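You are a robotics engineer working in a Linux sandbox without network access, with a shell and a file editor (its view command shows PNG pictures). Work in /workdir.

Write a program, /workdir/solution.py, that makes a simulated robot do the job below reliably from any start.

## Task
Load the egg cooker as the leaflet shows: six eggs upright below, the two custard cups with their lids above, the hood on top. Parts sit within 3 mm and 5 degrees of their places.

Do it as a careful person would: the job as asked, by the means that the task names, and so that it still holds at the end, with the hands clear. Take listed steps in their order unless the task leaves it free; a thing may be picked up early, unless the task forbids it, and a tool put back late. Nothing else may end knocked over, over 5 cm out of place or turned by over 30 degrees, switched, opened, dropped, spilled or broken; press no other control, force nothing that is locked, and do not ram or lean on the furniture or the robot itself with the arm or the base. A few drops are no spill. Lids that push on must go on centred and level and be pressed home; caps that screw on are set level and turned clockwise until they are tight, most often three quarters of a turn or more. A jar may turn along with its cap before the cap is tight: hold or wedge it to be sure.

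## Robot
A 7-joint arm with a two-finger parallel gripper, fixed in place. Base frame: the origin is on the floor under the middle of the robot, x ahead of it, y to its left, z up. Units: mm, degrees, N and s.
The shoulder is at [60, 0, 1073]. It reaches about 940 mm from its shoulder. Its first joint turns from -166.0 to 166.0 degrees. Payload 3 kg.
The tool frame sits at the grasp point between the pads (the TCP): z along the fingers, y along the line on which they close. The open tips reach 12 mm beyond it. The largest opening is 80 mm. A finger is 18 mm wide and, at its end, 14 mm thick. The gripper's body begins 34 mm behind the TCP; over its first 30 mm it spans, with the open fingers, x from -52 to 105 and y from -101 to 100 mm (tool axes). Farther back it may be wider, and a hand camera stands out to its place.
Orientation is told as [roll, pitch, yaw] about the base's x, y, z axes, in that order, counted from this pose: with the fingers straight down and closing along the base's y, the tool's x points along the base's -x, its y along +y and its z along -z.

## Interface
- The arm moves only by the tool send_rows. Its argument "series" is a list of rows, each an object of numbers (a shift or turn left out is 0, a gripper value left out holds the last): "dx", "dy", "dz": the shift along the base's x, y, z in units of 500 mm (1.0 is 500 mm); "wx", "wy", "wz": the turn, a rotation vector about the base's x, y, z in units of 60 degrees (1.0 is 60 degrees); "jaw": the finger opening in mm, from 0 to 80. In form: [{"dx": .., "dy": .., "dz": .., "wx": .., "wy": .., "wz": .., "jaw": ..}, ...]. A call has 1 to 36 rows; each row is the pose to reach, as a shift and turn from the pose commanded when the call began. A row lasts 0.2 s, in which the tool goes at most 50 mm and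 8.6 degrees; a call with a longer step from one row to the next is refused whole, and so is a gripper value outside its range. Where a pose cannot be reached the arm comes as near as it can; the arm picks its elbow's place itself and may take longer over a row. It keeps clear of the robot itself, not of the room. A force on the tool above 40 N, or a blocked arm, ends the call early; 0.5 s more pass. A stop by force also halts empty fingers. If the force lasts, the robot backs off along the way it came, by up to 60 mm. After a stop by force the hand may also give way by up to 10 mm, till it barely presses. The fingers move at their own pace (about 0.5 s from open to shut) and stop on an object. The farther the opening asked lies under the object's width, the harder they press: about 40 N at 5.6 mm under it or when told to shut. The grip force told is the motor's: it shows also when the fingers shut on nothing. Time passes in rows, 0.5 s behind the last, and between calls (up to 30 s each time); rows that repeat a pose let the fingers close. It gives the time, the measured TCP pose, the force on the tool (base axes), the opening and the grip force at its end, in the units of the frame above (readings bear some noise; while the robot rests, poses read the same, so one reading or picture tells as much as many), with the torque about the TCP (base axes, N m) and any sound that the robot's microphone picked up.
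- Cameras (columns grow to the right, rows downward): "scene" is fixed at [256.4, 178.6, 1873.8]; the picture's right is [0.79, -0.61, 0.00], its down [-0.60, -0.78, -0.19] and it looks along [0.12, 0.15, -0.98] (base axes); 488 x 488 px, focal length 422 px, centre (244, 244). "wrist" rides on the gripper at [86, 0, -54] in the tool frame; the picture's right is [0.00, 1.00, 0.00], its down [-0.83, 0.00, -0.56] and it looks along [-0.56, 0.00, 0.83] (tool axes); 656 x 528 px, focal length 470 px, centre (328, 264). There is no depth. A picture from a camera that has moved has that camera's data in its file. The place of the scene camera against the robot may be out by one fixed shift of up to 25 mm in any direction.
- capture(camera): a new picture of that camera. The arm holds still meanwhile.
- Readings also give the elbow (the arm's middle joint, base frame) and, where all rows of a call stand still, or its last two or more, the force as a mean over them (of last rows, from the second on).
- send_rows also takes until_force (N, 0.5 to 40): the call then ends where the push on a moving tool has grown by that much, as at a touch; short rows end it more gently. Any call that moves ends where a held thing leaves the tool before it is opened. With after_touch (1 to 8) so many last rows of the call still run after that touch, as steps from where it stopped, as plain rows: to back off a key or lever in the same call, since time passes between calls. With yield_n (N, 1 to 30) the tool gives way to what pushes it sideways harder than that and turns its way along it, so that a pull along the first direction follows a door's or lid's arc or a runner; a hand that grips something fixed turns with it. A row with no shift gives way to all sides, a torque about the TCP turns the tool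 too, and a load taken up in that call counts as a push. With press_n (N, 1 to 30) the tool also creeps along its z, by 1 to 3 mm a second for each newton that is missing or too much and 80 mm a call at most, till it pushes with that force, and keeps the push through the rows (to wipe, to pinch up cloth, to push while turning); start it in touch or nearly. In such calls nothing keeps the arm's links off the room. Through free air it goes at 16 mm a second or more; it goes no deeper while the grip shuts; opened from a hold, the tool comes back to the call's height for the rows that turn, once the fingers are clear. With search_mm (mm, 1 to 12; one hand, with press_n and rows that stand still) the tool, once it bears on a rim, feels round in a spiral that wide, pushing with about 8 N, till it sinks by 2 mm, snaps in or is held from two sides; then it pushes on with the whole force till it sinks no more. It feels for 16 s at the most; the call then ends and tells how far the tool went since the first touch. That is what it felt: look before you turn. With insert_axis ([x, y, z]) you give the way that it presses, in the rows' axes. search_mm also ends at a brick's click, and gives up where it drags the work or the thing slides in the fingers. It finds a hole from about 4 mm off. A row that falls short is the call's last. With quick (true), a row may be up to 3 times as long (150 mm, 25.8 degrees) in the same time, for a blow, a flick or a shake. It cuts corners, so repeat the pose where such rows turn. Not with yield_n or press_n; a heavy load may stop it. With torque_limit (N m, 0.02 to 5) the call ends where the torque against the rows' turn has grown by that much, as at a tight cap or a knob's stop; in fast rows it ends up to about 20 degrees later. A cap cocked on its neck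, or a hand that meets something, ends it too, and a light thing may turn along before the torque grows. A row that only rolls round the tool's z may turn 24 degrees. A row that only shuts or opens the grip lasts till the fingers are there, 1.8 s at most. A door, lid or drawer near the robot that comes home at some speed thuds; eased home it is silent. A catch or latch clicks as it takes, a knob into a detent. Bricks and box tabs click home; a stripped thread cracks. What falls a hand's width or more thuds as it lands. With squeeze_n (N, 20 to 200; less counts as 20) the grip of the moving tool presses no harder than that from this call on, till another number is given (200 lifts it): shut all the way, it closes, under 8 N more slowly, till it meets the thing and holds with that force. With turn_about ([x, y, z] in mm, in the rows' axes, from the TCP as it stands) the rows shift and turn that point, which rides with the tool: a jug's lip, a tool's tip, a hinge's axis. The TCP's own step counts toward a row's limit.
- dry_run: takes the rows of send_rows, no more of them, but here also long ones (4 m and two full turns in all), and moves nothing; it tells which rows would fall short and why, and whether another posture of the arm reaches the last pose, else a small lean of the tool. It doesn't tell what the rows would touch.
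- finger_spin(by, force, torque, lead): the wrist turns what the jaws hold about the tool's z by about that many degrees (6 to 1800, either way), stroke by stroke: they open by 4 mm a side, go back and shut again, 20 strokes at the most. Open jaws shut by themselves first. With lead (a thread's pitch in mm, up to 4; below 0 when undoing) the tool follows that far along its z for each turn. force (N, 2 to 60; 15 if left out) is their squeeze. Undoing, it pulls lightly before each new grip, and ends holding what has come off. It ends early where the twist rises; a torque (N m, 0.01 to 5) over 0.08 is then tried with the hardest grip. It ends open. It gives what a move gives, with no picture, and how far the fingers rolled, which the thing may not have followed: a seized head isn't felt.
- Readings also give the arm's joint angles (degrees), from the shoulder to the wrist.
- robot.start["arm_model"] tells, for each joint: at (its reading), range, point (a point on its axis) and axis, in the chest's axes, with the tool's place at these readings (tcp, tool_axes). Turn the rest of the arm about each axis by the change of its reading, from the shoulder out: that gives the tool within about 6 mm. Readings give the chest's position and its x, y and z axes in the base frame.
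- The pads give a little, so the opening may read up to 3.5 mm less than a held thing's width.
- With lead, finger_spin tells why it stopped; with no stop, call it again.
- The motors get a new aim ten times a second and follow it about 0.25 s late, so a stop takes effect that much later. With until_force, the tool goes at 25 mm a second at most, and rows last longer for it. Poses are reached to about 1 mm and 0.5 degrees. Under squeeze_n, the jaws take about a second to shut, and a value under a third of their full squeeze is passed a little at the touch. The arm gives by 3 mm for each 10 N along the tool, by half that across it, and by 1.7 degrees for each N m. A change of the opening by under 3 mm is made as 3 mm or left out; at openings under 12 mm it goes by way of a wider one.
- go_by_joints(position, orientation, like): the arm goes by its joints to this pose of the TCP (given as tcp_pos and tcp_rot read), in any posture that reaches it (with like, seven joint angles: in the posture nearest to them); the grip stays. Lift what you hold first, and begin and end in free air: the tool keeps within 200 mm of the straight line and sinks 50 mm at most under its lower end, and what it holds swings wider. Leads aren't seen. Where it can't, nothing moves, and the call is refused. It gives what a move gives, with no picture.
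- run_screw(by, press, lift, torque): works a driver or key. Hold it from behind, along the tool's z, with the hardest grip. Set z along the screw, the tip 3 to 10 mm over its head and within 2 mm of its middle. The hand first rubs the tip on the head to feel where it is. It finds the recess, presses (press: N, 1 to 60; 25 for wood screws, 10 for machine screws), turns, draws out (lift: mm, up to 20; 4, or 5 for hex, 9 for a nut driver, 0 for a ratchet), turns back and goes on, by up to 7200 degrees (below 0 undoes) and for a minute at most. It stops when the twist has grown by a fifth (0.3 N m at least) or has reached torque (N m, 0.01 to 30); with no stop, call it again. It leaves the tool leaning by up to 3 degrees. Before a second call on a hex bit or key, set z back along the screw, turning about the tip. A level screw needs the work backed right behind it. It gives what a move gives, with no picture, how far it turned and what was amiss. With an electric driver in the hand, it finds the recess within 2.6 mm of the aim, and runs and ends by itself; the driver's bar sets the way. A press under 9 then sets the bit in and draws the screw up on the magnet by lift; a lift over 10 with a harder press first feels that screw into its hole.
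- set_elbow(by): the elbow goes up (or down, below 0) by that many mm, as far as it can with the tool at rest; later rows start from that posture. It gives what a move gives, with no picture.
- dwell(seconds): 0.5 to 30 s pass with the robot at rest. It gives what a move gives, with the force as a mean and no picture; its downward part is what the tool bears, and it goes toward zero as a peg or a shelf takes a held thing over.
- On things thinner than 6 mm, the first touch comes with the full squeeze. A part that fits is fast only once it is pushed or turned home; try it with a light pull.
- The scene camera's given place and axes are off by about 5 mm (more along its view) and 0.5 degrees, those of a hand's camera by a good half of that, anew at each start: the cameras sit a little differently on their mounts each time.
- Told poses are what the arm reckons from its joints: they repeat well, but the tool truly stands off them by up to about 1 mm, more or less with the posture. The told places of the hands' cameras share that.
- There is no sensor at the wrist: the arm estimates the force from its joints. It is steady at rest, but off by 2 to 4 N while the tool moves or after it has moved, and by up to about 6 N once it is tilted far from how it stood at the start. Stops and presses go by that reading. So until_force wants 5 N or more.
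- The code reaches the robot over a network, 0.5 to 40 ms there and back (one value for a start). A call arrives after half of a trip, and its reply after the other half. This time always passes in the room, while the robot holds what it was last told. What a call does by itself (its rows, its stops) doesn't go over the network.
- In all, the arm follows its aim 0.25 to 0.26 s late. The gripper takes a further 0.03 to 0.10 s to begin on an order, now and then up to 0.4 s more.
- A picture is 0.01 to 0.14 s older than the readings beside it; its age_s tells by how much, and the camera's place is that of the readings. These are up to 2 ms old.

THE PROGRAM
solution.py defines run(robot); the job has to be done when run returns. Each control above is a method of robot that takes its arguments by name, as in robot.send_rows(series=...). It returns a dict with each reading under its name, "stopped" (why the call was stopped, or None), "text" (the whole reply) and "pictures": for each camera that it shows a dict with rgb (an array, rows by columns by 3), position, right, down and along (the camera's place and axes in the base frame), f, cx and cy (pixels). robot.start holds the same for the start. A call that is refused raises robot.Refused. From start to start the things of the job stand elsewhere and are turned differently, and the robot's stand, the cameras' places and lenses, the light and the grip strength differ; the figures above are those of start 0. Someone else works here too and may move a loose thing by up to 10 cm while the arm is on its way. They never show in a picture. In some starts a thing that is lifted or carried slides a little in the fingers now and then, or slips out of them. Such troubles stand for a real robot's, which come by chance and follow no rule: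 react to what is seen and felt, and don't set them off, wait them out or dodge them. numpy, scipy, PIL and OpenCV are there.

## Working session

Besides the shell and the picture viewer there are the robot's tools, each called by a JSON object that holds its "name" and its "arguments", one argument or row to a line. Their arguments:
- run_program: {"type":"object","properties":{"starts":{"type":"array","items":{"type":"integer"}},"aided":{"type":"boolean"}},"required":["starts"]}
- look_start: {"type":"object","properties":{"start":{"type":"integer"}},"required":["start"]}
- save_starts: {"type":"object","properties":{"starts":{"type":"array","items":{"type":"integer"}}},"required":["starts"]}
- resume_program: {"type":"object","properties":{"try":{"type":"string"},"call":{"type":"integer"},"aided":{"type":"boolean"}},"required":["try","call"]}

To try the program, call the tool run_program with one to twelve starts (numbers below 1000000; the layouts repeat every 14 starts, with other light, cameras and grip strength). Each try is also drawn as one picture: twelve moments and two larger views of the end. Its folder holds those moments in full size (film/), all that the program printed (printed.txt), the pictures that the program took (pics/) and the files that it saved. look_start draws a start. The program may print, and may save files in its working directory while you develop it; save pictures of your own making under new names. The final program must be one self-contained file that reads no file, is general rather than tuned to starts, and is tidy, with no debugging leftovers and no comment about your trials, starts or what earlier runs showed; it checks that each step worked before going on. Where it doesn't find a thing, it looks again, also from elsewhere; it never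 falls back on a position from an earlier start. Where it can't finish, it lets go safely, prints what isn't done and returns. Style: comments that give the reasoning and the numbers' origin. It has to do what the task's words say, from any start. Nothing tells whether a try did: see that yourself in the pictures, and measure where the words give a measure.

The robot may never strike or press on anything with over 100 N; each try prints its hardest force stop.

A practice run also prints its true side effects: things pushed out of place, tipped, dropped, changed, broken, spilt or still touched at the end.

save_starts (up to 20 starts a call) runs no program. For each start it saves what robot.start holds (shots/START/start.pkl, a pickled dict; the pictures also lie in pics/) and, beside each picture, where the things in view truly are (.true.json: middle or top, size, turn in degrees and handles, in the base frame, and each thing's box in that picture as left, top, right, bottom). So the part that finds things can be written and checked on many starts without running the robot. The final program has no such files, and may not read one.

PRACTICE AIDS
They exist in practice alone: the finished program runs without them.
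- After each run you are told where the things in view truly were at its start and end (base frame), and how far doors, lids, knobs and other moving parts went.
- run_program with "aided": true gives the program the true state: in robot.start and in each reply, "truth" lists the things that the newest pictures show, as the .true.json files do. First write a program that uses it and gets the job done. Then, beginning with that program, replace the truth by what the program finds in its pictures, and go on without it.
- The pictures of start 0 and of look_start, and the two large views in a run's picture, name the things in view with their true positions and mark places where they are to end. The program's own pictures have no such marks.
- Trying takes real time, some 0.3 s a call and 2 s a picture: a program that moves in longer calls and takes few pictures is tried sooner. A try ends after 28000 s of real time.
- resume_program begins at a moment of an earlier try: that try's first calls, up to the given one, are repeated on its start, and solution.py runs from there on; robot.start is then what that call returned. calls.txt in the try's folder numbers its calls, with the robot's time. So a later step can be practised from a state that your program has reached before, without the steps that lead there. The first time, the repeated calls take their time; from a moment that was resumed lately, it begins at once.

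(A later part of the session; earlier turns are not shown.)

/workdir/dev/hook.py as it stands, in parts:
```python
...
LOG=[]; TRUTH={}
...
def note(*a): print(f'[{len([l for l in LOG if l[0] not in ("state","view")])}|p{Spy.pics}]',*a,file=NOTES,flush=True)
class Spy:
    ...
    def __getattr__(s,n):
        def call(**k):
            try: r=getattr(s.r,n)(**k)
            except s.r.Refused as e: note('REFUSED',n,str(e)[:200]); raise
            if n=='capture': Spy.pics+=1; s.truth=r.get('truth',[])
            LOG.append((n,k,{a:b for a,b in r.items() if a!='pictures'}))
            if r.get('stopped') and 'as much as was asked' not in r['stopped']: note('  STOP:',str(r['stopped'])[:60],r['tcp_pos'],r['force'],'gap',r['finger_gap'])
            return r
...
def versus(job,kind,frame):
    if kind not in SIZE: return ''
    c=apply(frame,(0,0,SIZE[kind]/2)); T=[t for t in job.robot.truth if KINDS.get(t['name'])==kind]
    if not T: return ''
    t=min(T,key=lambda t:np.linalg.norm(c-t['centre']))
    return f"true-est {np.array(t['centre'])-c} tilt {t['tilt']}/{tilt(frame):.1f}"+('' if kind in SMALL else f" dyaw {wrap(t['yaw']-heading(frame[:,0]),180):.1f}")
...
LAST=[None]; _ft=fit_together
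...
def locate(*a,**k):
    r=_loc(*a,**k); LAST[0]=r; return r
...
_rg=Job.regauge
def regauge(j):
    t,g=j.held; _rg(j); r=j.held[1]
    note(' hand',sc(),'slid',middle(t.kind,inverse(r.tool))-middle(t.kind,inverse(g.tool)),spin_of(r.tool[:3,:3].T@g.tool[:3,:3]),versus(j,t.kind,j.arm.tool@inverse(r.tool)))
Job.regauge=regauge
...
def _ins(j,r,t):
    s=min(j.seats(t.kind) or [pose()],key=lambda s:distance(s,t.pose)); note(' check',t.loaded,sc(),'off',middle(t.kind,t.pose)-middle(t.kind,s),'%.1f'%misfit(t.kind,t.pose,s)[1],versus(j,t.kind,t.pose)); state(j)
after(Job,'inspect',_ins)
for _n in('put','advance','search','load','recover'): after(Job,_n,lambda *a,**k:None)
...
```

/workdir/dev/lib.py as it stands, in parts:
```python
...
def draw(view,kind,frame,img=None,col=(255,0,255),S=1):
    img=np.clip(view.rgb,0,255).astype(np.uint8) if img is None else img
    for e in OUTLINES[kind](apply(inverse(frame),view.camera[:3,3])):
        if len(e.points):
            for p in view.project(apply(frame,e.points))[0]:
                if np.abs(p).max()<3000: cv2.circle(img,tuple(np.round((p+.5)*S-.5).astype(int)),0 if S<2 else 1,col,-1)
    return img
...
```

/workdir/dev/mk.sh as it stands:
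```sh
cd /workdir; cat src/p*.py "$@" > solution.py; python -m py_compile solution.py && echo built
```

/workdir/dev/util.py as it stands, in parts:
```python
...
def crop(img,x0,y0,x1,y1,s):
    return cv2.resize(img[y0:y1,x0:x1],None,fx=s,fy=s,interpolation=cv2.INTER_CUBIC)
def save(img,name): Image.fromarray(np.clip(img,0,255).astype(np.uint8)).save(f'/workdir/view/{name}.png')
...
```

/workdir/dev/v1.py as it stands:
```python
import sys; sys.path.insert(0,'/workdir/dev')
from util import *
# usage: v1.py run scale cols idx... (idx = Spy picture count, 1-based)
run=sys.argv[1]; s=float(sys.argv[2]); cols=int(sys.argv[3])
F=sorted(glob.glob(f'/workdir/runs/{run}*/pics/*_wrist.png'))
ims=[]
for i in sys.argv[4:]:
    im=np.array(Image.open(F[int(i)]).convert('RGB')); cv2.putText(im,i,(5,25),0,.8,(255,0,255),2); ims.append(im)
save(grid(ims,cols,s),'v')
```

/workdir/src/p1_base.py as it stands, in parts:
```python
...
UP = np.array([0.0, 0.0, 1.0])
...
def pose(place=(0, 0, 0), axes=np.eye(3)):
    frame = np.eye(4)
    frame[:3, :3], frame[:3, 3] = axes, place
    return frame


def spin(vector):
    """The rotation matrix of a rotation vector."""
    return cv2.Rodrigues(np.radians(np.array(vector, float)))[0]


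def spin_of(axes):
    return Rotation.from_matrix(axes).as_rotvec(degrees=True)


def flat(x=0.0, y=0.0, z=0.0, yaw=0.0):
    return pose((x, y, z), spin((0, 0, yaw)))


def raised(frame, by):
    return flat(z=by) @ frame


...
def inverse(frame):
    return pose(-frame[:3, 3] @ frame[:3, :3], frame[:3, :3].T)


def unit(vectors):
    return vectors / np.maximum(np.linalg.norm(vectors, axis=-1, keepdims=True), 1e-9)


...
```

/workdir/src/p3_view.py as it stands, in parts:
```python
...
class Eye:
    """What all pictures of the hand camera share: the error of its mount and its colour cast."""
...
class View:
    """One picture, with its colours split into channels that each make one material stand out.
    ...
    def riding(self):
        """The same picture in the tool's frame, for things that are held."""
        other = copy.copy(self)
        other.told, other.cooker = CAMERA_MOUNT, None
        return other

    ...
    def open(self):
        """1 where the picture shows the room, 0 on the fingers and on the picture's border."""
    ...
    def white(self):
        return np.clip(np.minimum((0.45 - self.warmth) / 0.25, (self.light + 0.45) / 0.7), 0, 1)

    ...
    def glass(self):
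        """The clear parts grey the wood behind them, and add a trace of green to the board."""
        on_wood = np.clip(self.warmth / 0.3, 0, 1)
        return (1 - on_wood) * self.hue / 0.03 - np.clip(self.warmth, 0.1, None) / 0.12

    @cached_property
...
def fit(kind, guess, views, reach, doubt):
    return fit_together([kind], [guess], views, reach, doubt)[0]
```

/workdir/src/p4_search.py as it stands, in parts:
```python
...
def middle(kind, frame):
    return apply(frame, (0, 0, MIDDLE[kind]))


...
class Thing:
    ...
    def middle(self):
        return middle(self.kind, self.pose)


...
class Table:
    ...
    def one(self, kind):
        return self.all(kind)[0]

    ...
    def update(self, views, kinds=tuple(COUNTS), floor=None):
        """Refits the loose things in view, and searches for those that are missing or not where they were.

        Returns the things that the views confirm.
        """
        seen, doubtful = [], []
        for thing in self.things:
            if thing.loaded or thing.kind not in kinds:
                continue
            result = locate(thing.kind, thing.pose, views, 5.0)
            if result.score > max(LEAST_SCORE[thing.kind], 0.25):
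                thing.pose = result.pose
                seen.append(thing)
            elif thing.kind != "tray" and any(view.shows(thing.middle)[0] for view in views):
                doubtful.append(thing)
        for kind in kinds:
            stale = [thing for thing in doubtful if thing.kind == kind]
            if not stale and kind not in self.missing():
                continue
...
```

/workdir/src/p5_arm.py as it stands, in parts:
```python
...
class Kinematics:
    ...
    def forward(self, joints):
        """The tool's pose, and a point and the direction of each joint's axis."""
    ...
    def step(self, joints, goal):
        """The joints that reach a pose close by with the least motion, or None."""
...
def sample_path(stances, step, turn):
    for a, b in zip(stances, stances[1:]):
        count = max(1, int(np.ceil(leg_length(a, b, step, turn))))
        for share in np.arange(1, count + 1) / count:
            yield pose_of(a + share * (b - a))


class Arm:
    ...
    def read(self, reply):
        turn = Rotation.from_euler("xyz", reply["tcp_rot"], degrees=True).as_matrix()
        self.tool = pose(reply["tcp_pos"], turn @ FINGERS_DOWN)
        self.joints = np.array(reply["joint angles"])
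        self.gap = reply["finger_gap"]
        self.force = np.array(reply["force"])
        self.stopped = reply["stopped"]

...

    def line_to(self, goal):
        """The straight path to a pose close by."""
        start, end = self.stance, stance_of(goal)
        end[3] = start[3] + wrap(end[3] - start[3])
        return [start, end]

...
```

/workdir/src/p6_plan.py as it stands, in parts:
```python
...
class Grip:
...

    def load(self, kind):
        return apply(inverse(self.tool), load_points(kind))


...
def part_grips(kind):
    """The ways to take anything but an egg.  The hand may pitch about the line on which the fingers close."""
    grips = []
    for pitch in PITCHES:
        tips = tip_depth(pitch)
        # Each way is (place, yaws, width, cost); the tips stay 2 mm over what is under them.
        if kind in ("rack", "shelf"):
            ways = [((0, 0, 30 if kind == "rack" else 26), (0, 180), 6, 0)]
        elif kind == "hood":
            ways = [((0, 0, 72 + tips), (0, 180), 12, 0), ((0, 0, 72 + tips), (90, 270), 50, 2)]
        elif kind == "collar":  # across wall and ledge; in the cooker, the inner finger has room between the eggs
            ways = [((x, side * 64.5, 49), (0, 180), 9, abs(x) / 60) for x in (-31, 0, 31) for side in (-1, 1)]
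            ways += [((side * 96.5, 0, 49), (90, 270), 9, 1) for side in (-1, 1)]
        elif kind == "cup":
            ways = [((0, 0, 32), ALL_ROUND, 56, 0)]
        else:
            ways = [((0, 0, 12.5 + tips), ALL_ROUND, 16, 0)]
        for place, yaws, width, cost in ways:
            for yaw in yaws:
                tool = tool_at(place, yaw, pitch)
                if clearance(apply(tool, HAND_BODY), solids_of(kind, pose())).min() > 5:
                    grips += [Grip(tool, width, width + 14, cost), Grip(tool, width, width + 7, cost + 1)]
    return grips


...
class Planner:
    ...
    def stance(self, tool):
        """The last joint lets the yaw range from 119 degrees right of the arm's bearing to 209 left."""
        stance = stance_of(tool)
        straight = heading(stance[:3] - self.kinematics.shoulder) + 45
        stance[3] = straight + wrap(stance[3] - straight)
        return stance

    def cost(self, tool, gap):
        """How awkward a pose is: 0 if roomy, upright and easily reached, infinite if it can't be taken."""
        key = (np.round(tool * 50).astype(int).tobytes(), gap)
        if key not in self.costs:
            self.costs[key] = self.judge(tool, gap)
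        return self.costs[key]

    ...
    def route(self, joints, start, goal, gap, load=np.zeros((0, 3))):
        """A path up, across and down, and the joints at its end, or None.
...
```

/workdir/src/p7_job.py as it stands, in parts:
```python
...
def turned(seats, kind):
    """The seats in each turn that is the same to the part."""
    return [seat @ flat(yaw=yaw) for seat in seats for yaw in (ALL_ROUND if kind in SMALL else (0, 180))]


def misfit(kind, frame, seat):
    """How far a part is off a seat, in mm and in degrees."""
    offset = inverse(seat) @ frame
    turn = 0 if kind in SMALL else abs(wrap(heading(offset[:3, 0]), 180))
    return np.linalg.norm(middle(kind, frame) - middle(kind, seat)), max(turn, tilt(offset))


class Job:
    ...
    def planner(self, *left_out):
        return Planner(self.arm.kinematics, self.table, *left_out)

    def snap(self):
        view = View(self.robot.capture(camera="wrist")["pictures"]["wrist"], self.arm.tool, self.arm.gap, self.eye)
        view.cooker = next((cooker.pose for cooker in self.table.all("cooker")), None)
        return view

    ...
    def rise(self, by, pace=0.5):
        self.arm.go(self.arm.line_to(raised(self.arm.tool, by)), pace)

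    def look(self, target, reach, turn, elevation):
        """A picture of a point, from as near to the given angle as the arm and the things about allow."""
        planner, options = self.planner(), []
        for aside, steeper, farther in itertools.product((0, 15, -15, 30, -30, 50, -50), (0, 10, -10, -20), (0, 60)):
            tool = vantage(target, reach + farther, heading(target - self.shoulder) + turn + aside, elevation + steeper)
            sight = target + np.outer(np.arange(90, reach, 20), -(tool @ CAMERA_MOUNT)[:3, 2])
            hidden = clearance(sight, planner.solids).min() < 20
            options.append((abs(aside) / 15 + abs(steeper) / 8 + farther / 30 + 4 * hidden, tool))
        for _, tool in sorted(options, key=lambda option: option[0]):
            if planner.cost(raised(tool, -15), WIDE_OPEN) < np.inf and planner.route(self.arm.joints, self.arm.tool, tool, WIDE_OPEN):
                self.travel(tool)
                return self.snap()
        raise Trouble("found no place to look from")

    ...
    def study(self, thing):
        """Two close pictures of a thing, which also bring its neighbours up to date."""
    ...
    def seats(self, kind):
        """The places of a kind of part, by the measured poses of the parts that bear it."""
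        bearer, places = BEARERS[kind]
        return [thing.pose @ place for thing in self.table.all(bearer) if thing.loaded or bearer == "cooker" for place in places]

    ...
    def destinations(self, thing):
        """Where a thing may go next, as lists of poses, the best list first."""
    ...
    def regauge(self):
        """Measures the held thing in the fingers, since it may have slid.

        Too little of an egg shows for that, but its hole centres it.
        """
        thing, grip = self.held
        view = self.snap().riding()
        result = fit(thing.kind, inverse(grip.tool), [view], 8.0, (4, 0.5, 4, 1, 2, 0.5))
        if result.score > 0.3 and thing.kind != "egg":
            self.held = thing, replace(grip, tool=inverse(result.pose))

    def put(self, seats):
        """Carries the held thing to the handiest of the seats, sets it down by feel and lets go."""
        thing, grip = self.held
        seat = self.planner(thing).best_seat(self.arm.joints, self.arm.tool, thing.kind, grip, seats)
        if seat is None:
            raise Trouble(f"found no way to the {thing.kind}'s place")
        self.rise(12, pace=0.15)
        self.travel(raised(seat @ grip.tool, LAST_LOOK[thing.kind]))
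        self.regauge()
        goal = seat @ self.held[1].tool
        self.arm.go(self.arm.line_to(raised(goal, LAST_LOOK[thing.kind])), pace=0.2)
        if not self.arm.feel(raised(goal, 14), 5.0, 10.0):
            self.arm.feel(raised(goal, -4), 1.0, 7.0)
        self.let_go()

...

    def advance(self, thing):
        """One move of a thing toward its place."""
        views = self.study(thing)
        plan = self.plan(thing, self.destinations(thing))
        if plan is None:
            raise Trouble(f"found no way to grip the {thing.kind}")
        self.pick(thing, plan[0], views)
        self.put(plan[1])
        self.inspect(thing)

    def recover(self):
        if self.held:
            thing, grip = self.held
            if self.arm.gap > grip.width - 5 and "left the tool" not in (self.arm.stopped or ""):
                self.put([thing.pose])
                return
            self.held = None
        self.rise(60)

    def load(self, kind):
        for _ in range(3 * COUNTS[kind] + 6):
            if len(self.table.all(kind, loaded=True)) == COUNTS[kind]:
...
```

```bash
cd /workdir && cat >> dev/lib.py <<'E'
class Run:
    def __init__(s,run):
        s.dir=glob.glob(f'/workdir/runs/{run}*')[0]; d=pickle.load(open(s.dir+'/log.pkl','rb')); s.log=d['log']; s.eye=Eye(d['fix'],d['cast']); s.start=d['model']
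        s.files=sorted(glob.glob(s.dir+'/pics/*_wrist.png')); s.views={l[2]['n']:l[2] for l in s.log if l[0]=='view'}; s.states=[l[2] for l in s.log if l[0]=='state']
    def pic(s,n):
        f=s.files[n]; d=json.load(open(f[:-4]+'.json')); d['rgb']=np.array(Image.open(f).convert('RGB')); return d
    def view(s,n):
        o=s.views[n]; v=View(s.pic(n),o['tool'],o['gap'],s.eye); v.cooker=o['cooker']; v.truth=o['truth']; v.tool=o['tool']; v.held=o['held']; return v
    def state(s,n): return [x for x in s.states if x['pics']<=n][-1]
    def job(s,n):
        st=s.state(n); j=Job(NS(start=s.start)); j.eye=s.eye; j.table.floor=st['floor']; j.table.things=[Thing(*t) for t in st['things']]; j.arm.tool=st['tool']; j.arm.joints=st['joints']; return j
E
python - <<'E'
import sys; sys.path.insert(0,'/workdir/dev')
from lib import *
R=Run('012'); j=R.job(72); t=j.table.one('shelf'); P=j.planner(t); seats=j.destinations(t)[0]
print(len(seats),len(part_grips('shelf')),j.arm.joints)
for g in part_grips('shelf')[:4]:
    way=P.route(j.arm.joints,j.arm.tool,t.pose@g.tool,g.gap)
    print(P.cost(t.pose@g.tool,g.gap),[P.cost(s@g.tool,g.gap) for s in seats],way and way[1])
E
python dev/v1.py 012 0.75 2 68 69 70 22
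```

```text
2 32 [ 90.7 -30.8 -41.4 149.7 -13.2  69.9  34.2]
inf [np.float64(0.021212133863170238), np.float64(1.2387937674768992)] None
inf [np.float64(0.021212133863170238), np.float64(1.2387937674768992)] None
inf [np.float64(1.2387937674768992), np.float64(0.021212133863170238)] [ 72.3   17.25 -16.09 156.36  33.37   8.24  68.77]
inf [np.float64(1.2387937674768992), np.float64(0.021212133863170238)] [ 72.3   17.25 -16.09 156.36  33.37   8.24  68.77]
```

View /workdir/view/v.png

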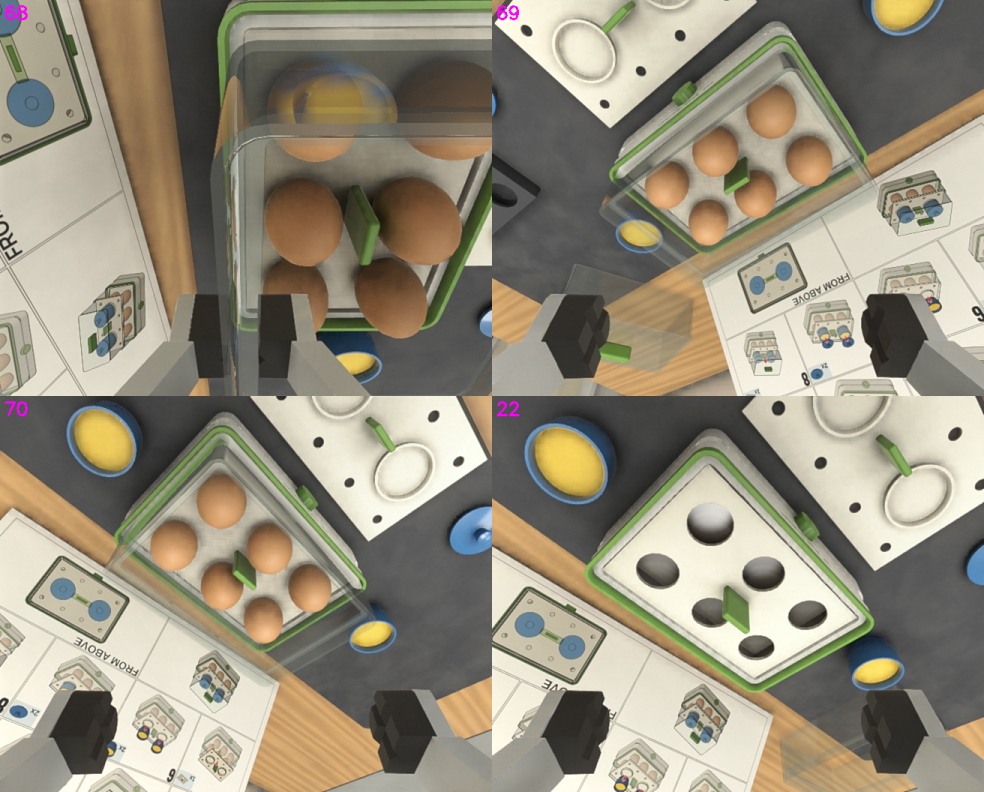

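```bash
cd /workdir && python - <<'E'
import sys; sys.path.insert(0,'/workdir/dev')
from lib import *
R=Run('012'); j=R.job(72); seat=j.seats('collar')[0]
v=R.view(69)
im=crop(np.clip(v.rgb*1.1,0,255).astype(np.uint8),120,20,540,400,2); 
im2=cv2.resize(np.clip(v.rgb*1.1,0,255).astype(np.uint8),None,fx=2,fy=2); draw(v,'collar',seat,im2,S=2)
save(np.hstack([im,im2[40:800,240:1080]]),'v')
E
```

```text
(no output)
```

View /workdir/view/v.png

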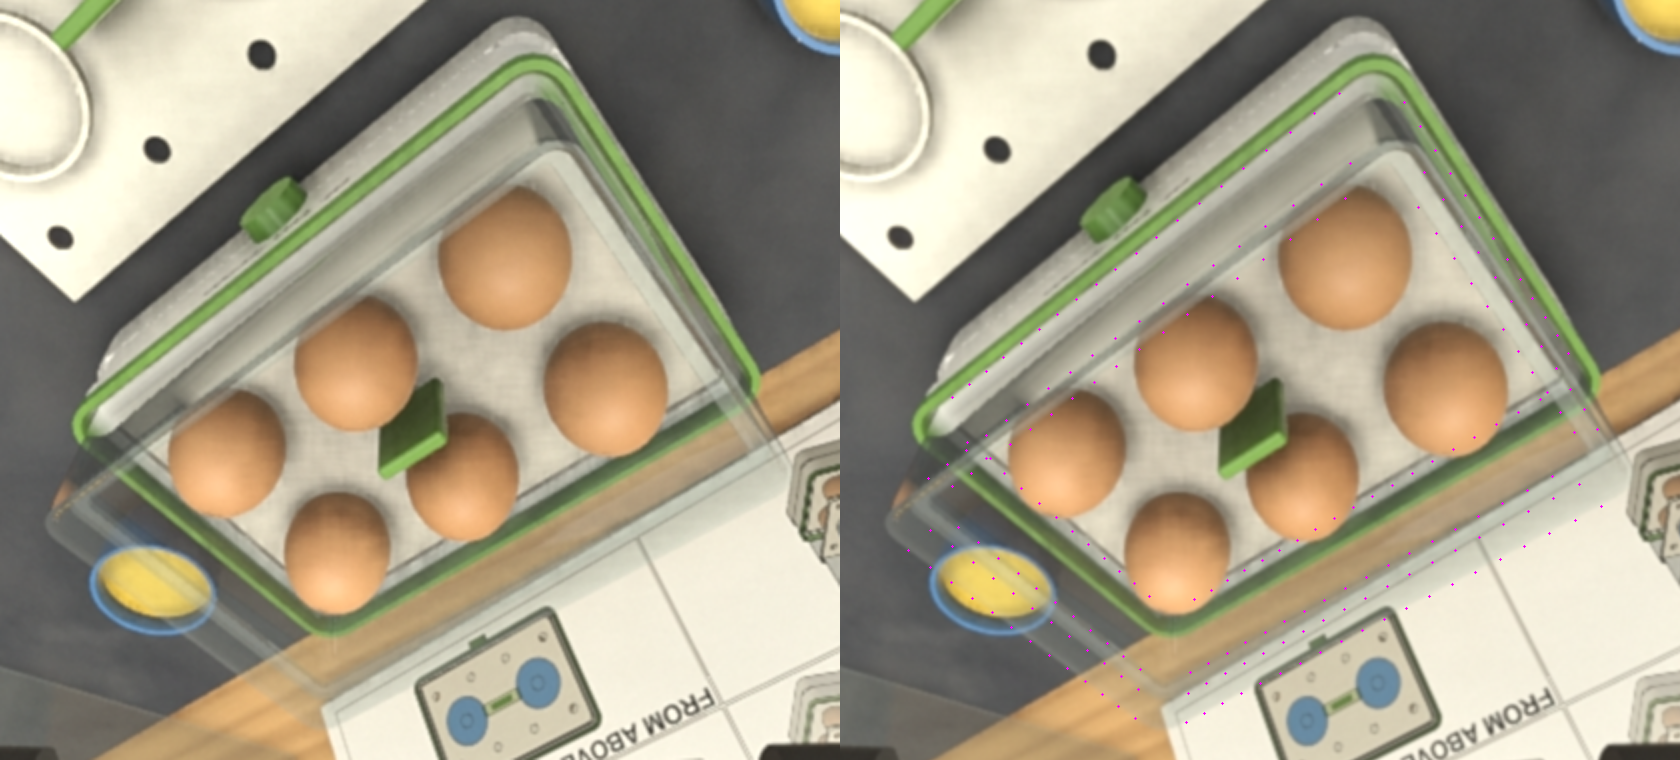

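```bash
cd /workdir && cat > dev/g1.py <<'E'
import sys; sys.path.insert(0,'/workdir/dev')
from lib import *
R=Run('012'); j=R.job(72); seat=j.seats('collar')[0]
def variant(v,k):
    on_wood=np.clip(v.warmth/0.3,0,1); base=(1-on_wood)*v.hue/0.03-np.clip(v.warmth,0.1,None)/0.12
    if k==1: base=base-np.clip(v.light,0.1,None)/0.15
    if k==2: base=base-np.clip(v.light,0.1,None)/0.15+np.clip(v.light,None,-0.4)/0.2
    if k==3: base=(1-on_wood)*v.hue/0.03-np.clip(v.warmth,-0.15,None)/0.08
    if k==4: base=(1-on_wood)*v.hue/0.03-np.clip(v.warmth,-0.15,None)/0.1-np.clip(v.light,0.1,None)/0.2+np.clip(v.light,None,-0.4)/0.3
    v.glass=base.astype(np.float32)
for k in range(5):
    V=[R.view(69),R.view(70)]
    for v in V: variant(v,k)
    print('variant',k)
    for d in (pose(),flat(z=4),flat(3,3,0),pose((0,0,4),spin((3.3,0,0))),pose((0,0,4),spin((-3.3,0,0))),pose((0,0,4),spin((0,2.2,0))),flat(z=8)):
        out=[]
        for reach in (1.2,5.):
            f=fit('collar',seat@d,V,reach,(3,3,3,2,2,2)); o=inverse(seat)@f.pose
            out.append('%.2f %s %s'%(f.score,middle('collar',o)-(0,0,50),spin_of(o[:3,:3])))
        print('  ',*out,sep='   |  ')
E
python dev/g1.py
```

```text
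variant 0
     |  0.37 [0.34 0.91 0.03] [ 0.42 -0.03  0.08]   |  0.42 [0.4  1.59 1.42] [ 0.99 -0.51  0.21]
     |  0.21 [-0.24  1.21  4.87] [-1.19  0.03 -0.02]   |  0.27 [0.52 0.38 1.37] [-2.16 -0.88  0.44]
     |  0.31 [2.65 1.79 1.34] [ 0.69  0.1  -0.06]   |  0.42 [0.46 1.62 1.47] [ 0.99 -0.55  0.22]
     |  0.11 [-0.34 -2.88  3.87] [ 3.21 -0.42  0.87]   |  0.42 [0.41 1.6  1.58] [ 1.04 -0.55  0.2 ]
     |  0.24 [-0.29  1.58  4.52] [-1.59 -0.07  0.11]   |  0.27 [0.45 0.21 0.84] [-2.3  -0.73  0.35]
     |  0.15 [ 1.51 -0.32  2.08] [-0.33  2.26  0.3 ]   |  0.41 [0.42 1.61 1.48] [ 0.99 -0.33  0.15]
     |  0.17 [-0.7   0.12  6.59] [ 0.2  -0.56  0.43]   |  0.26 [-0.67  4.18 10.79] [ 0.01 -1.9   0.6 ]
variant 1
     |  0.41 [ 0.14  0.72 -0.21] [ 0.29 -0.06  0.12]   |  0.45 [0.13 1.55 1.48] [ 1.07 -0.38  0.21]
     |  0.25 [0.04 1.33 4.75] [-1.33  0.22 -0.02]   |  0.30 [-0.03 -0.33 -0.43] [-2.56 -1.05  0.43]
     |  0.32 [3.81 3.52 1.11] [-1.58  0.68 -0.55]   |  0.45 [0.22 1.59 1.53] [ 1.06 -0.56  0.26]
     |  0.17 [-0.04 -3.01  3.51] [ 2.78 -0.41  0.64]   |  0.45 [0.12 1.55 1.6 ] [ 1.13 -0.34  0.2 ]
     |  0.26 [-0.01  4.67  4.4 ] [-3.38 -0.06  0.06]   |  0.39 [ 0.02  1.08 -0.17] [-0.15 -0.74  0.75]
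     |  0.21 [ 1.95 -0.87  1.88] [-0.1   2.59  0.53]   |  0.25 [ 2.56 -0.1  -0.09] [-2.    2.88 -0.53]
     |  0.22 [-0.6  -1.53  6.18] [ 0.94 -0.39  0.35]   |  0.26 [-0.54  2.05  6.  ] [-1.22 -0.44  0.35]
variant 2
     |  0.44 [ 0.15  0.61 -0.4 ] [ 0.19 -0.05  0.12]   |  0.48 [0.33 1.39 1.04] [ 0.95 -0.6   0.31]
     |  0.27 [0.04 1.09 3.87] [-1.39  0.17 -0.01]   |  0.32 [-0.01 -0.35 -0.46] [-2.47 -0.7   0.34]
     |  0.36 [2.58 3.4  0.37] [-2.16  0.33 -0.16]   |  0.48 [0.4  1.47 1.21] [ 1.   -0.51  0.26]
     |  0.17 [-0.04 -3.14  3.31] [ 3.04 -0.21  0.59]   |  0.44 [ 0.23  0.57 -0.43] [ 0.34 -0.28  0.29]
     |  0.21 [-0.    4.08  4.03] [-3.21  0.06  0.09]   |  0.44 [ 0.24  0.5  -0.64] [ 0.14 -0.29  0.27]
     |  0.23 [ 1.66 -0.41  1.86] [-0.36  2.27  0.51]   |  0.27 [2.79 0.25 0.4 ] [-1.25  2.36 -0.45]
     |  0.18 [-0.74 -1.1   6.72] [ 0.3  -0.61  0.31]   |  0.27 [-0.55  2.19  6.38] [-1.01 -0.64  0.4 ]
variant 3
     |  0.50 [-0.2   1.25  0.65] [ 0.66 -0.37  0.26]   |  0.54 [0.39 1.47 1.11] [ 0.77 -0.48  0.24]
     |  0.24 [-0.42  1.1   3.76] [-1.32 -0.2  -0.01]   |  0.53 [0.41 1.51 1.24] [ 0.78 -0.52  0.25]
     |  0.49 [1.9  1.52 1.15] [ 0.72 -0.    0.03]   |  0.53 [0.43 1.49 1.12] [ 0.77 -0.49  0.24]
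     |  0.16 [-0.36 -2.96  3.96] [ 3.98 -0.28  0.87]   |  0.54 [0.41 1.48 1.23] [ 0.8  -0.51  0.25]
     |  0.27 [-0.34  1.44  3.95] [-1.75 -0.05  0.15]   |  0.54 [0.4  1.54 1.27] [ 0.76 -0.52  0.25]
     |  0.19 [0.97 0.16 2.58] [-1.19  2.12 -0.25]   |  0.52 [0.34 1.44 1.04] [ 0.75 -0.15  0.11]
     |  0.13 [ 0.06 -0.76  6.68] [ 0.69 -0.13  0.21]   |  0.30 [0.33 3.88 9.75] [-0.09 -1.64  0.5 ]
variant 4
     |  0.50 [ 0.19  0.73 -0.27] [ 0.32 -0.2   0.2 ]   |  0.55 [0.22 1.42 1.1 ] [ 0.88 -0.47  0.25]
     |  0.28 [-0.16  1.04  3.29] [-1.35  0.06 -0.01]   |  0.34 [ 0.04 -0.05 -0.2 ] [-2.06 -0.46  0.21]
     |  0.21 [2.06 4.05 1.08] [-0.86  0.25 -0.3 ]   |  0.55 [0.25 1.44 1.11] [ 0.88 -0.47  0.25]
     |  0.19 [-0.19 -3.43  2.59] [ 3.12 -0.18  0.49]   |  0.55 [0.19 1.43 1.27] [ 0.94 -0.42  0.24]
     |  0.29 [-0.18  1.25  3.6 ] [-1.73 -0.01  0.11]   |  0.34 [ 0.04 -0.05 -0.21] [-2.11 -0.46  0.21]
     |  0.23 [1.31 0.22 2.34] [-0.92  2.38  0.06]   |  0.51 [0.2  0.95 0.17] [ 0.54 -0.2   0.2 ]
     |  0.15 [ 0.14 -1.2   6.61] [ 0.01 -0.38  0.03]   |  0.28 [0.33 3.21 7.68] [ 0.41 -0.84  0.29]
```

```bash
cd /workdir && cat > dev/ed.py <<'E'
def sub(f,a,b,n=1):
    f=f if '/' in f else __import__('glob').glob(f'/workdir/src/{f}_*.py')[0]
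    s=open(f).read(); assert s.count(a)>=1,(f,a); open(f,'w').write(s.replace(a,b) if n==0 else s.replace(a,b,n))
def between(f,a,b,new):
    f=f if '/' in f else __import__('glob').glob(f'/workdir/src/{f}_*.py')[0]
    s=open(f).read(); i=s.index(a); k=s.index(b,i) if b else len(s); open(f,'w').write(s[:i]+new+s[k:])
E
cat > dev/mkres.py <<'E'
import sys; sys.path.insert(0,'/workdir/dev')
from lib import *
import base64
R=Run(sys.argv[1]); n=int(sys.argv[2]); st=R.state(n)
calls=0
for l in R.log:
    if l[0]=='state' and l[2] is st: break
    calls+= l[0] not in('state','view')
d=dict(st=st,fix=R.eye.fix,cast=R.eye.cast,start={k:R.start[k] for k in('arm_model','chest position','chest axes')},scene={k:json.load(open(glob.glob('/workdir/runs/'+(sys.argv[3] if len(sys.argv)>3 else sys.argv[1])+'*/pics/000_scene.json')[0]))[k] for k in('position','along')})
open('/workdir/dev/res.py','w').write(f'''
import base64
RES=pickle.loads(base64.b64decode({base64.b64encode(pickle.dumps(d))!r}))
def _gb(j):
    j.eye.fix,j.eye.cast=RES['fix'],RES['cast']; j.table.floor=RES['st']['floor']; j.table.things=[Thing(*t) for t in RES['st']['things']]; j.bay=RES['st'].get('bay')
    for t in j.table.things:
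        if t.loaded and t.kind=='collar': t.pose=min(turned(j.seats('collar'),'collar'),key=lambda s:misfit('cup',t.pose,s)[0])
Job.get_bearings=_gb
_r2=run
def run(robot):
    for k,v in RES['start'].items(): robot.start.setdefault(k,v)
    robot.start.setdefault('pictures',{{}}).setdefault('scene',RES['scene'])
    if 'tcp_pos' not in robot.start: robot.start.update({{k:v for k,v in robot.dwell(seconds=0.5).items() if k!='pictures'}})
    _r2(robot)
''')
print('calls',calls,[l for l in open(R.dir+'/calls.txt')][calls-2:calls+1])
E
python - <<'E'
import sys; sys.path.insert(0,'/workdir/dev')
from ed import *
sub('p3','''        """The clear parts grey the wood behind them, and add a trace of green to the board."""
        on_wood = np.clip(self.warmth / 0.3, 0, 1)
        return (1 - on_wood) * self.hue / 0.03 - np.clip(self.warmth, 0.1, None) / 0.12
''','''        """The clear parts grey the wood behind them, add a trace of green to the board, and cool what is white."""
        on_wood = np.clip(self.warmth / 0.3, 0, 1)
        coolest = np.where(self.light > 0, np.float32(-0.15), np.float32(0.1))
        return (1 - on_wood) * self.hue / 0.03 - np.maximum(self.warmth, coolest) / 0.12
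''')
sub('p6','''        if kind in ("rack", "shelf"):
            ways = [((0, 0, 30 if kind == "rack" else 26), (0, 180), 6, 0)]
''','''        if kind in ("rack", "shelf"):  # by the tab's faces or, where the palm has no room for that, by its ends
            place = (0, 0, 30 if kind == "rack" else 26)
            ways = [(place, (0, 180), 6, 0), (place, (90, 270), 28, 2)]
''')
between('p7','        view = self.snap().riding()','    def put(','''        view, planned = self.snap().riding(), inverse(grip.tool)
        if thing.kind == "collar":
            # Its wall lies flat on the pads, and its faint edges are believed only where they clearly speak for a slide.
            doubt = (4, 0.1, 4, 0.1, 2, 0.1)
            least = fit(thing.kind, planned, [view], 1.2, (0.3, 0.1, 0.3, 0.1, 0.1, 0.1)).score + 0.2
        else:
            doubt, least = (4, 0.5, 4, 1, 2, 1), 0.3
        result = fit(thing.kind, planned, [view], 8.0, doubt)
        if result.score > least and thing.kind != "egg":
            self.held = thing, replace(grip, tool=inverse(result.pose))

''')
between('p7','        result = locate(thing.kind, thing.pose, views, 5.0)\n        if result.score < 0.1','    def advance','''        seat = min(turned(self.seats(thing.kind), thing.kind), key=lambda seat: np.abs(seat - thing.pose).sum())
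        result = locate(thing.kind, thing.pose, views, 5.0)
        seated = fit(thing.kind, seat, views, 3.0, (1, 1, 0.1, 0.05, 0.05, 0.5))
        self.note = result, seated, seat
        thing.pose = result.pose
        shift, turn = misfit(thing.kind, thing.pose, seat)
        thing.loaded = shift < 2.3 and turn < 3.5 or (thing.kind != "egg" and shift < 6)
        if thing.loaded and thing.kind != "egg":
            thing.pose = seat if thing.kind == "collar" else seated.pose

''')
sub('/workdir/dev/hook.py',"versus(j,t.kind,t.pose)); state(j)\nafter(Job,'inspect'","versus(j,t.kind,t.pose),'| free %.2f'%j.note[0].score,'%.1f %.1f'%misfit(t.kind,j.note[0].pose,j.note[2]),'seated %.2f'%j.note[1].score); state(j)\nafter(Job,'inspect'")
E
python dev/mkres.py 012 70 && sh dev/mk.sh dev/hook.py dev/res.py
```

```text
calls 228 ['227 470.8 s send_rows\n', '228 470.9 s capture\n', '229 473.9 s send_rows\n']
built
```

{"name": "resume_program", "arguments": {
  "try": "012_start1",
  "call": 228,
  "aided": true
}}

```text
start 1: the program ran to its end; ended at 723 s after 134 calls; force stops 1, the hardest at 40 N; side effects: none; picture: runs/013_start1/film.png
truly, at the start (base frame, mm): egg rack middle [98.0, 515.0, 769.0], turned -45.0 degrees; egg middle [477.0, 84.0, 782.0], turned -45.0 degrees; egg middle [494.0, 202.0, 776.0], turned -71.0 degrees; egg middle [752.0, 20.0, 762.0], turned 31.0 degrees; egg middle [633.0, 94.0, 776.0], turned -163.0 degrees; egg middle [565.0, -4.0, 782.0], turned -45.0 degrees; egg middle [600.0, 166.0, 776.0], turned 42.0 degrees; steam collar middle [231.0, 684.0, 779.0], turned -131.0 degrees; cup shelf middle [310.0, 281.0, 766.0], turned -45.0 degrees; custard cup middle [264.0, 508.0, 768.0], turned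 -68.0 degrees; cup lid middle [174.0, 378.0, 761.0], turned 10.0 degrees; custard cup middle [547.0, 292.0, 768.0], turned -45.0 degrees; cup lid middle [402.0, 121.0, 761.0], turned -34.0 degrees; steam hood middle [743.0, 251.0, 793.0], turned -114.0 degrees
truly, at the end (base frame, mm): egg rack middle [424.0, 395.0, 815.0], turned -45.0 degrees; egg middle [359.0, 417.0, 814.0], turned 85.0 degrees; egg middle [490.0, 373.0, 814.0], turned -149.0 degrees; egg middle [402.0, 460.0, 814.0], turned -21.0 degrees; egg middle [446.0, 417.0, 814.0], turned 166.0 degrees; egg middle [446.0, 329.0, 813.0], turned 30.0 degrees; egg middle [402.0, 373.0, 815.0], turned 105.0 degrees; steam collar middle [422.0, 395.0, 831.0], turned -45.0 degrees; cup shelf middle [293.0, 300.0, 766.0], turned -46.0 degrees; custard cup middle [264.0, 508.0, 768.0], turned -68.0 degrees; cup lid middle [174.0, 378.0, 761.0], turned 10.0 degrees; custard cup middle [547.0, 292.0, 768.0], turned -45.0 degrees; steam hood middle [744.0, 251.0, 793.0], turned -114.0 degrees; black work board middle [380.0, 352.0, 752.0], turned -45.0 degrees; egg cooker middle [420.0, 392.0, 778.0], turned -45.0 degrees; egg cooker leaflet middle [581.0, 585.0, 873.0], turned -42.0 degrees
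found no way there
found no way there
found no way there
found no way there
found no way there
the hand touched something on its way down to the shelf
the shelf was moved
found no way there
found no way there
CRASH
```

```bash
cd /workdir && cut -c1-200 $(ls -d runs/* | tail -1)/notes.txt | head -70
```

```text
[4|p2] study shelf [310.2 281.3 752.6] tilt 0 true-est [-0.2 -0.3 -0.6] tilt 0/0.3 dyaw -0.0
[9|p3]  pick sc 0.87/129 0.90/188 0.95/144 stance [45.1  0.  -0.4] gap 27.6/28.0 q3 -27
[10|p3] TROUBLE in put found no way there
[13|p4]  hand sc 0.96/46 slid [0.  0.  0.2] [-0.1  0.3 -0. ] true-est [ 0.2 -0.6 -0.4] tilt 0/0.4 dyaw -0.0
[16|p4]  drop off-seat [-112.8 -112.8 -105.1] stance [45.1 -0.2 -0.7] force [ 0.2 -2.1  2. ]
[22|p6] study shelf [311.  280.8 752.9] tilt 0 true-est [-0.9  0.2 -0.9] tilt 0/0.2 dyaw -0.1
[27|p7]  pick sc 0.90/129 0.90/188 0.95/144 stance [44.9  0.1 -0.4] gap 27.6/28.0 q3 -26
[28|p7] TROUBLE in put found no way there
[31|p8]  hand sc 0.97/47 slid [0.  0.  0.3] [ 0.1  0.4 -0.4] true-est [ 0.4 -0.4 -0.1] tilt 0/0.4 dyaw 0.3
[34|p8]  drop off-seat [-112.2 -113.5 -105. ] stance [44.5 -0.1 -0.6] force [-1.  -2.1 -0.1]
[40|p10] study shelf [311.4 280.5 752.6] tilt 0 true-est [-0.4  0.5 -0.6] tilt 0/0.2 dyaw 0.2
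[45|p11]  pick sc 0.88/130 0.90/189 0.95/144 stance [44.8  0.2 -0.1] gap 27.6/28.0 q3 -27
[46|p11] TROUBLE in put found no way there
[49|p12]  hand sc 0.51/60 slid [-0.6 -0.1  7.1] [  0.3 -13.7  -0.1] true-est [ 1.7  1.3 -4.5] tilt 1/13.9 dyaw 0.2
[52|p12]  drop off-seat [-111.3 -114.7  -99.5] stance [44.9  0.2 13.6] force [-2.4 -2.8  4.2]
[58|p14] study shelf [315.3 282.3 752.8] tilt 0 true-est [-0.3  0.7 -0.8] tilt 0/0.3 dyaw 0.5
[63|p15]  pick sc 0.86/131 0.90/189 0.95/143 stance [44.6 -0.2 -0.2] gap 27.6/28.0 q3 -26
[64|p15] TROUBLE in put found no way there
[67|p16]  hand sc 0.97/47 slid [-0.1  0.1  0.5] [-0.2  0.2 -0. ] true-est [ 0.4 -0.7 -0.8] tilt 0/0.0 dyaw 0.4
[70|p16]  drop off-seat [-107.8 -111.5 -105. ] stance [44.7 -0.3 -0.4] force [-0.3 -1.4  2.7]
[76|p18] study shelf [316.1 282.4 752.6] tilt 0 true-est [-1.   0.6 -0.6] tilt 0/0.2 dyaw 0.4
[81|p19]  pick sc 0.88/129 0.90/188 0.95/143 stance [44.8 -0.   0.2] gap 27.6/28.0 q3 -29
[82|p19] TROUBLE in put found no way there
[85|p20]  hand sc 0.97/46 slid [-0.3  0.1  0.2] [ 0.  -0.3 -0. ] true-est [-0.1 -0.3 -0.9] tilt 0/0.4 dyaw -0.5
[88|p20]  drop off-seat [-107.1 -112.1 -105. ] stance [44.8  0.   0.1] force [ 0.7 -1.6  2.5]
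[94|p22] study shelf [316.7 281.8 752.8] tilt 0 true-est [-0.7  0.2 -0.8] tilt 0/0.2 dyaw 0.2
[98|p23]   STOP: stopped in row 11: the force on the tool passed its limit at [316.7, 281.5, 796.4] [0.2, -0.9, 0.9] gap 41.6
[98|p23] TROUBLE in pick the hand touched something on its way down to the shelf
[103|p25] TROUBLE in study the shelf was moved
[108|p27] study shelf [292.9 300.8 752.5] tilt 0 true-est [-0.9  0.2 -0.5] tilt 0/0.3 dyaw 0.2
[113|p28]  pick sc 0.89/134 0.90/189 0.94/144 stance [44.9 -0.  -0.2] gap 27.6/28.0 q3 -28
[114|p28] TROUBLE in put found no way there
[117|p29]  hand sc 0.95/47 slid [ 0.3  0.  -0.2] [ 0.1  0.2 -0. ] true-est [ 0.1 -0.9 -0.5] tilt 1/0.5 dyaw 0.4
[120|p29]  drop off-seat [-130.   -93.2 -104.8] stance [44.5  0.  -0.4] force [ 0.1 -1.9  1.6]
[126|p31] study shelf [293.7 300.7 752.8] tilt 0 true-est [-0.6  0.3 -0.8] tilt 0/0.2 dyaw -0.5
[131|p32]  pick sc 0.89/134 0.90/189 0.95/144 stance [44.7  0.1 -0.2] gap 27.6/28.0 q3 -27
[132|p32] TROUBLE in put found no way there
[134|p32]   STOP: stopped in row 8: the held thing left the tool; the commande [293.3, 301.8, 854.2] [0.3, -0.7, 3.2] gap 0.0
[134|p32] TROUBLE in put the arm was stopped: stopped in row 8: the held thing left the tool; the commanded pose is now the measured one
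[134|p32] ~~^^
  File "solution.py", line 1543, in new
    try: r=old(self,*a,**k)
           ~~~^^^^^^^^^^^^^
  File "solution.py", line 1485, in recover
    self.put([thing.pose])
    ~~~~~~~~^^^^^^^^^^^^^^
  File "solution.py", line 1543, in new
    try: r=old(self,*a,**k)
           ~~~^^^^^^^^^^^^^
  File "solution.py", line 1442, in put
    self.travel(raised(seat @ grip.tool, LAST_LOOK[thing.kind]))
    ~~~~~~~~~~~^^^^^^^^^^^^^^^^^^^^^^^^^^^^^^^^^^^^^^^^^^^^^^^^^
  File "solution.py", line 1279, in travel
    self.arm.go(way[0], **(dict(pace=0.7) if self.held else dict(jaw=WIDE_OPEN)))
    ~~~~~~~~~~~^^^^^^^^^^^^^^^^^^^^^^^^^^^^^^^^^^^^^^^^^^^^^^^^^^^^^^^^^^^^^^^^^^
  File "solution.py", line 912, in go
    raise Trouble(f"the arm was stopped: {self.stopped}")
<run_path>.Trouble: the arm was stopped: stopped in row 8: the held thing left the tool; the commanded pose is now the measured one

[134|p32] cpu 4
```

```bash
cd /workdir && python - <<'E'
import sys; sys.path.insert(0,'/workdir/dev')
from lib import *
R=Run('013'); st=R.states[1]; R0=Run('012'); R.start.update({k:v for k,v in R0.start.items() if k not in R.start}); j=R.job(st['pics']); K=j.arm.kinematics
print(K.low,K.high,j.arm.joints,j.arm.stance)
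t=j.table.one('shelf'); g=Grip(inverse(t.pose)@raised(j.arm.tool,-12),28,42); P=j.planner(t)
for seat in j.destinations(t)[0]:
  for up in (0,28):
    goal=raised(seat@g.tool,up); print(P.stance(goal),P.cost(seat@g.tool,42),P.route(j.arm.joints,j.arm.tool,goal,28,g.load('shelf')))
q=j.arm.joints
for dz in range(0,200,15):
    K.JOINT_MARGIN=-20; q=K.step(q,raised(j.arm.tool,dz)); print(dz,q)
E
```

```text
[-164.  -99. -164.    6. -164.  -33. -209.] [164.  99. 164. 174. 164. 179. 119.] [ 89.6  17.3 -31.1 155.7  44.8  12.4 -29.5] [310.6 281.3 785.8  45.1  -0.1  -0.4]
[423.5  394.6  878.54  45.11  -0.02  -0.31] 0.0175852074089854 None
[423.5  394.6  906.54  45.11  -0.02  -0.31] 0.0175852074089854 None
[422.74 394.94 878.54 225.11   0.16  -0.23] 1.0851932372451296 ([array([310.6, 281.3, 785.8,  45.1,  -0.1,  -0.4]), array([310.6 , 281.3 , 914.86,  45.1 ,  -0.1 ,  -0.4 ]), array([422.74, 394.94, 914.86, 225.11,   0.16,  -0.23]), array([422.74, 394.94, 878.54, 225.11,   0.16,  -0.23])], array([ 153.32,  -59.6 , -100.72,  124.36,  -68.83,   65.57, -135.04]))
[422.74 394.94 906.54 225.11   0.16  -0.23] 1.0851932372451296 ([array([310.6, 281.3, 785.8,  45.1,  -0.1,  -0.4]), array([310.6 , 281.3 , 914.86,  45.1 ,  -0.1 ,  -0.4 ]), array([422.74, 394.94, 914.86, 225.11,   0.16,  -0.23]), array([422.74, 394.94, 906.54, 225.11,   0.16,  -0.23])], array([ 151.61,  -58.43,  -97.06,  124.28,  -66.11,   67.86, -136.04]))
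0 [ 89.78  17.34 -31.28 155.76  44.58  12.46 -29.28]
15 [ 94.81  14.17 -37.69 157.28  37.7   13.87 -23.95]
30 [100.53  10.72 -45.23 158.66  29.38  15.26 -17.75]
45 [107.1    6.63 -54.31 159.86  18.5   16.7   -9.87]
60 [113.36   0.86 -64.53 160.65   2.01  18.6    1.84]
75 [113.19  -6.7  -68.62 160.35 -16.69  22.56  15.02]
90 [107.94 -11.76 -64.79 159.87 -24.33  26.87  20.42]
105 [104.33 -15.87 -61.55 159.4  -28.08  30.97  23.1 ]
120 [101.74 -19.51 -58.85 158.91 -30.19  34.87  24.7 ]
135 [ 99.8  -22.77 -56.52 158.36 -31.37  38.58  25.7 ]
150 [ 98.33 -25.71 -54.44 157.72 -31.94  42.12  26.33]
165 [ 97.03 -28.47 -52.44 157.04 -32.25  45.56  26.8 ]
180 [ 96.21 -30.84 -50.71 156.21 -32.07  48.78  27.  ]
195 [ 95.57 -32.95 -49.09 155.27 -31.73  51.86  27.11]
```

```bash
cd /workdir && python - <<'E'
import sys; sys.path.insert(0,'/workdir/dev')
from lib import *
R=Run('013'); st=R.states[1]; R0=Run('012'); R.start.update({k:v for k,v in R0.start.items() if k not in R.start}); j=R.job(st['pics']); K=j.arm.kinematics
path=[np.array(x) for x in ([310.6, 281.3, 785.8,  45.1,  -0.1,  -0.4],[310.6 , 281.3 , 914.86,  45.1 ,  -0.1 ,  -0.4 ],[422.74, 394.94, 914.86, 45.11,   0.16,  -0.23])]
q=j.arm.joints
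for T in sample_path(path,70,15):
    K.JOINT_MARGIN=-20; q=K.step(q,T); print(T[:3,3],q)
    if q is None: break
# elbow swing in the earlier run
for l in R0.log[::14]:
    if l[0]=='send_rows':
        r=l[2]; q=np.array(r['joint angles']); P=K.forward(q)[1]; n=unit(np.cross(P[5]-P[0],UP)); print(q.round(),'side %.0f'%((P[3]-P[0])@n), np.round(P[3]-r['elbow']))
E
```

```text
[310.6  281.3  850.33] [113.62  -1.48 -66.33 160.67  -4.5   19.58   6.44]
[310.6  281.3  914.86] [110.2  -28.83 -68.32 157.38 -42.25  41.98  33.34]
[347.98 319.18 914.86] [125.2  -20.9  -80.79 148.74 -33.7   39.44  27.06]
[385.36 357.06 914.86] [ 149.31  -17.05 -103.13  139.35  -26.57   39.47   21.52]
[422.74 394.94 914.86] [ 166.16  -23.21 -118.38  128.58  -30.05   43.74   23.12]
[  6. -22.   0. 134.   0.  68.   6.] side -0 [ 0.  0. -0.]
[  71.   24.  -22.  129.   18.   29. -100.] side -42 [ 0. -0. -0.]
[ 83.  35. -38. 114.  28.  50. -16.] side -86 [-0.  0.  0.]
[ 68.  26. -57. 111.  27.  73.   1.] side -90 [-0. -0. -1.]
[ 94.  18. -44. 136.  23.  33. -14.] side -62 [-1. -0. -1.]
[  80.   14.  -25.  135.   11.   33. -133.] side -30 [-0. -0. -0.]
[ 59.  28. -28. 138.  36.  22. -78.] side -66 [-1. -1.  0.]
[  14.   53.  -24.   74.   36.   76. -141.] side -46 [ 0.  0. -1.]
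[125.  38. -72. 125.  47.  48.  11.] side -158 [-0. -0. -0.]
[117.  48. -53. 102.  46.  55.  -4.] side -127 [-0.  0. -0.]
[  90.   31.  -48.  113.   29.   51. -110.] side -94 [ 0. -0. -0.]
[117. -55. -64. 148. -36.  81.  56.] side 247 [ 0.  0. -1.]
```

```bash
cd /workdir && python - <<'E'
import sys; sys.path.insert(0,'/workdir/dev')
from ed import *
sub('p5','''    def line_to(self, goal):''','''    def raise_elbow(self):
        """Turns of the hand make the elbow creep sideways and down, which costs reach; this undoes it."""
        shoulder, _, _, elbow, _, wrist, _ = self.kinematics.forward(self.joints)[1]
        if abs((elbow - shoulder) @ unit(np.cross(wrist - shoulder, UP))) > 60:
            self.read(self.robot.set_elbow(by=150))

    def line_to(self, goal):''')
sub('p7','''        planner, options = self.planner(), []
''','''        self.arm.raise_elbow()
        planner, options = self.planner(), []
''')
sub('p7','''        views = self.study(thing)
        plan =''','''        views = self.study(thing)
        self.arm.raise_elbow()
        plan =''')
between('p7','        view, planned = self.snap().riding()','    def put(','''        if thing.kind == "egg":
            return
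        view, planned, down = self.snap().riding(), inverse(grip.tool), -self.arm.tool[2, :3]
        if thing.kind == "collar":
            # Its wall lies flat on the pads, and its faint edges are believed only where they clearly speak for a slide.
            doubt = (4, 0.1, 4, 0.1, 2, 0.1)
            least = fit(thing.kind, planned, [view], 1.2, (0.3, 0.1, 0.3, 0.1, 0.1, 0.1)).score + 0.2
        else:
            doubt, least = (3, 0.5, 3, 1, 2, 1), 0.3
        results = [fit(thing.kind, flat(*slide * down) @ planned, [view], 4.0, doubt) for slide in (0, 5, 10, 15)]
        best = max(results, key=lambda result: result.score)
        self.note = best
        if best.score > least:
            self.held = thing, replace(grip, tool=inverse(best.pose))

''')
between('p7','    def recover(self):','    def load(','''    def recover(self):
        """Frees the hand after a step has failed: what it still holds goes back to where it came from."""
        if self.held and "left the tool" not in (self.arm.stopped or ""):
            try:
                self.put([self.held[0].pose])
            except Trouble as trouble:
                print(trouble)
        self.held = None
        self.rise(60)

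''')
sub('/workdir/dev/hook.py',"t,g=j.held; _rg(j); r=j.held[1]\n","t,g=j.held; j.note=None; _rg(j); r=j.held[1]\n    if j.note is None: return\n    LAST[0]=j.note\n")
sub('/workdir/dev/hook.py',"            if r.get('stopped') and","            if n=='set_elbow': note('  elbow',LOG[-2][2].get('elbow') if 0 else '',np.array(r['joint angles']).round(),r['clock'])\n            if r.get('stopped') and")
E
sh dev/mk.sh dev/hook.py
```

```text
built
```

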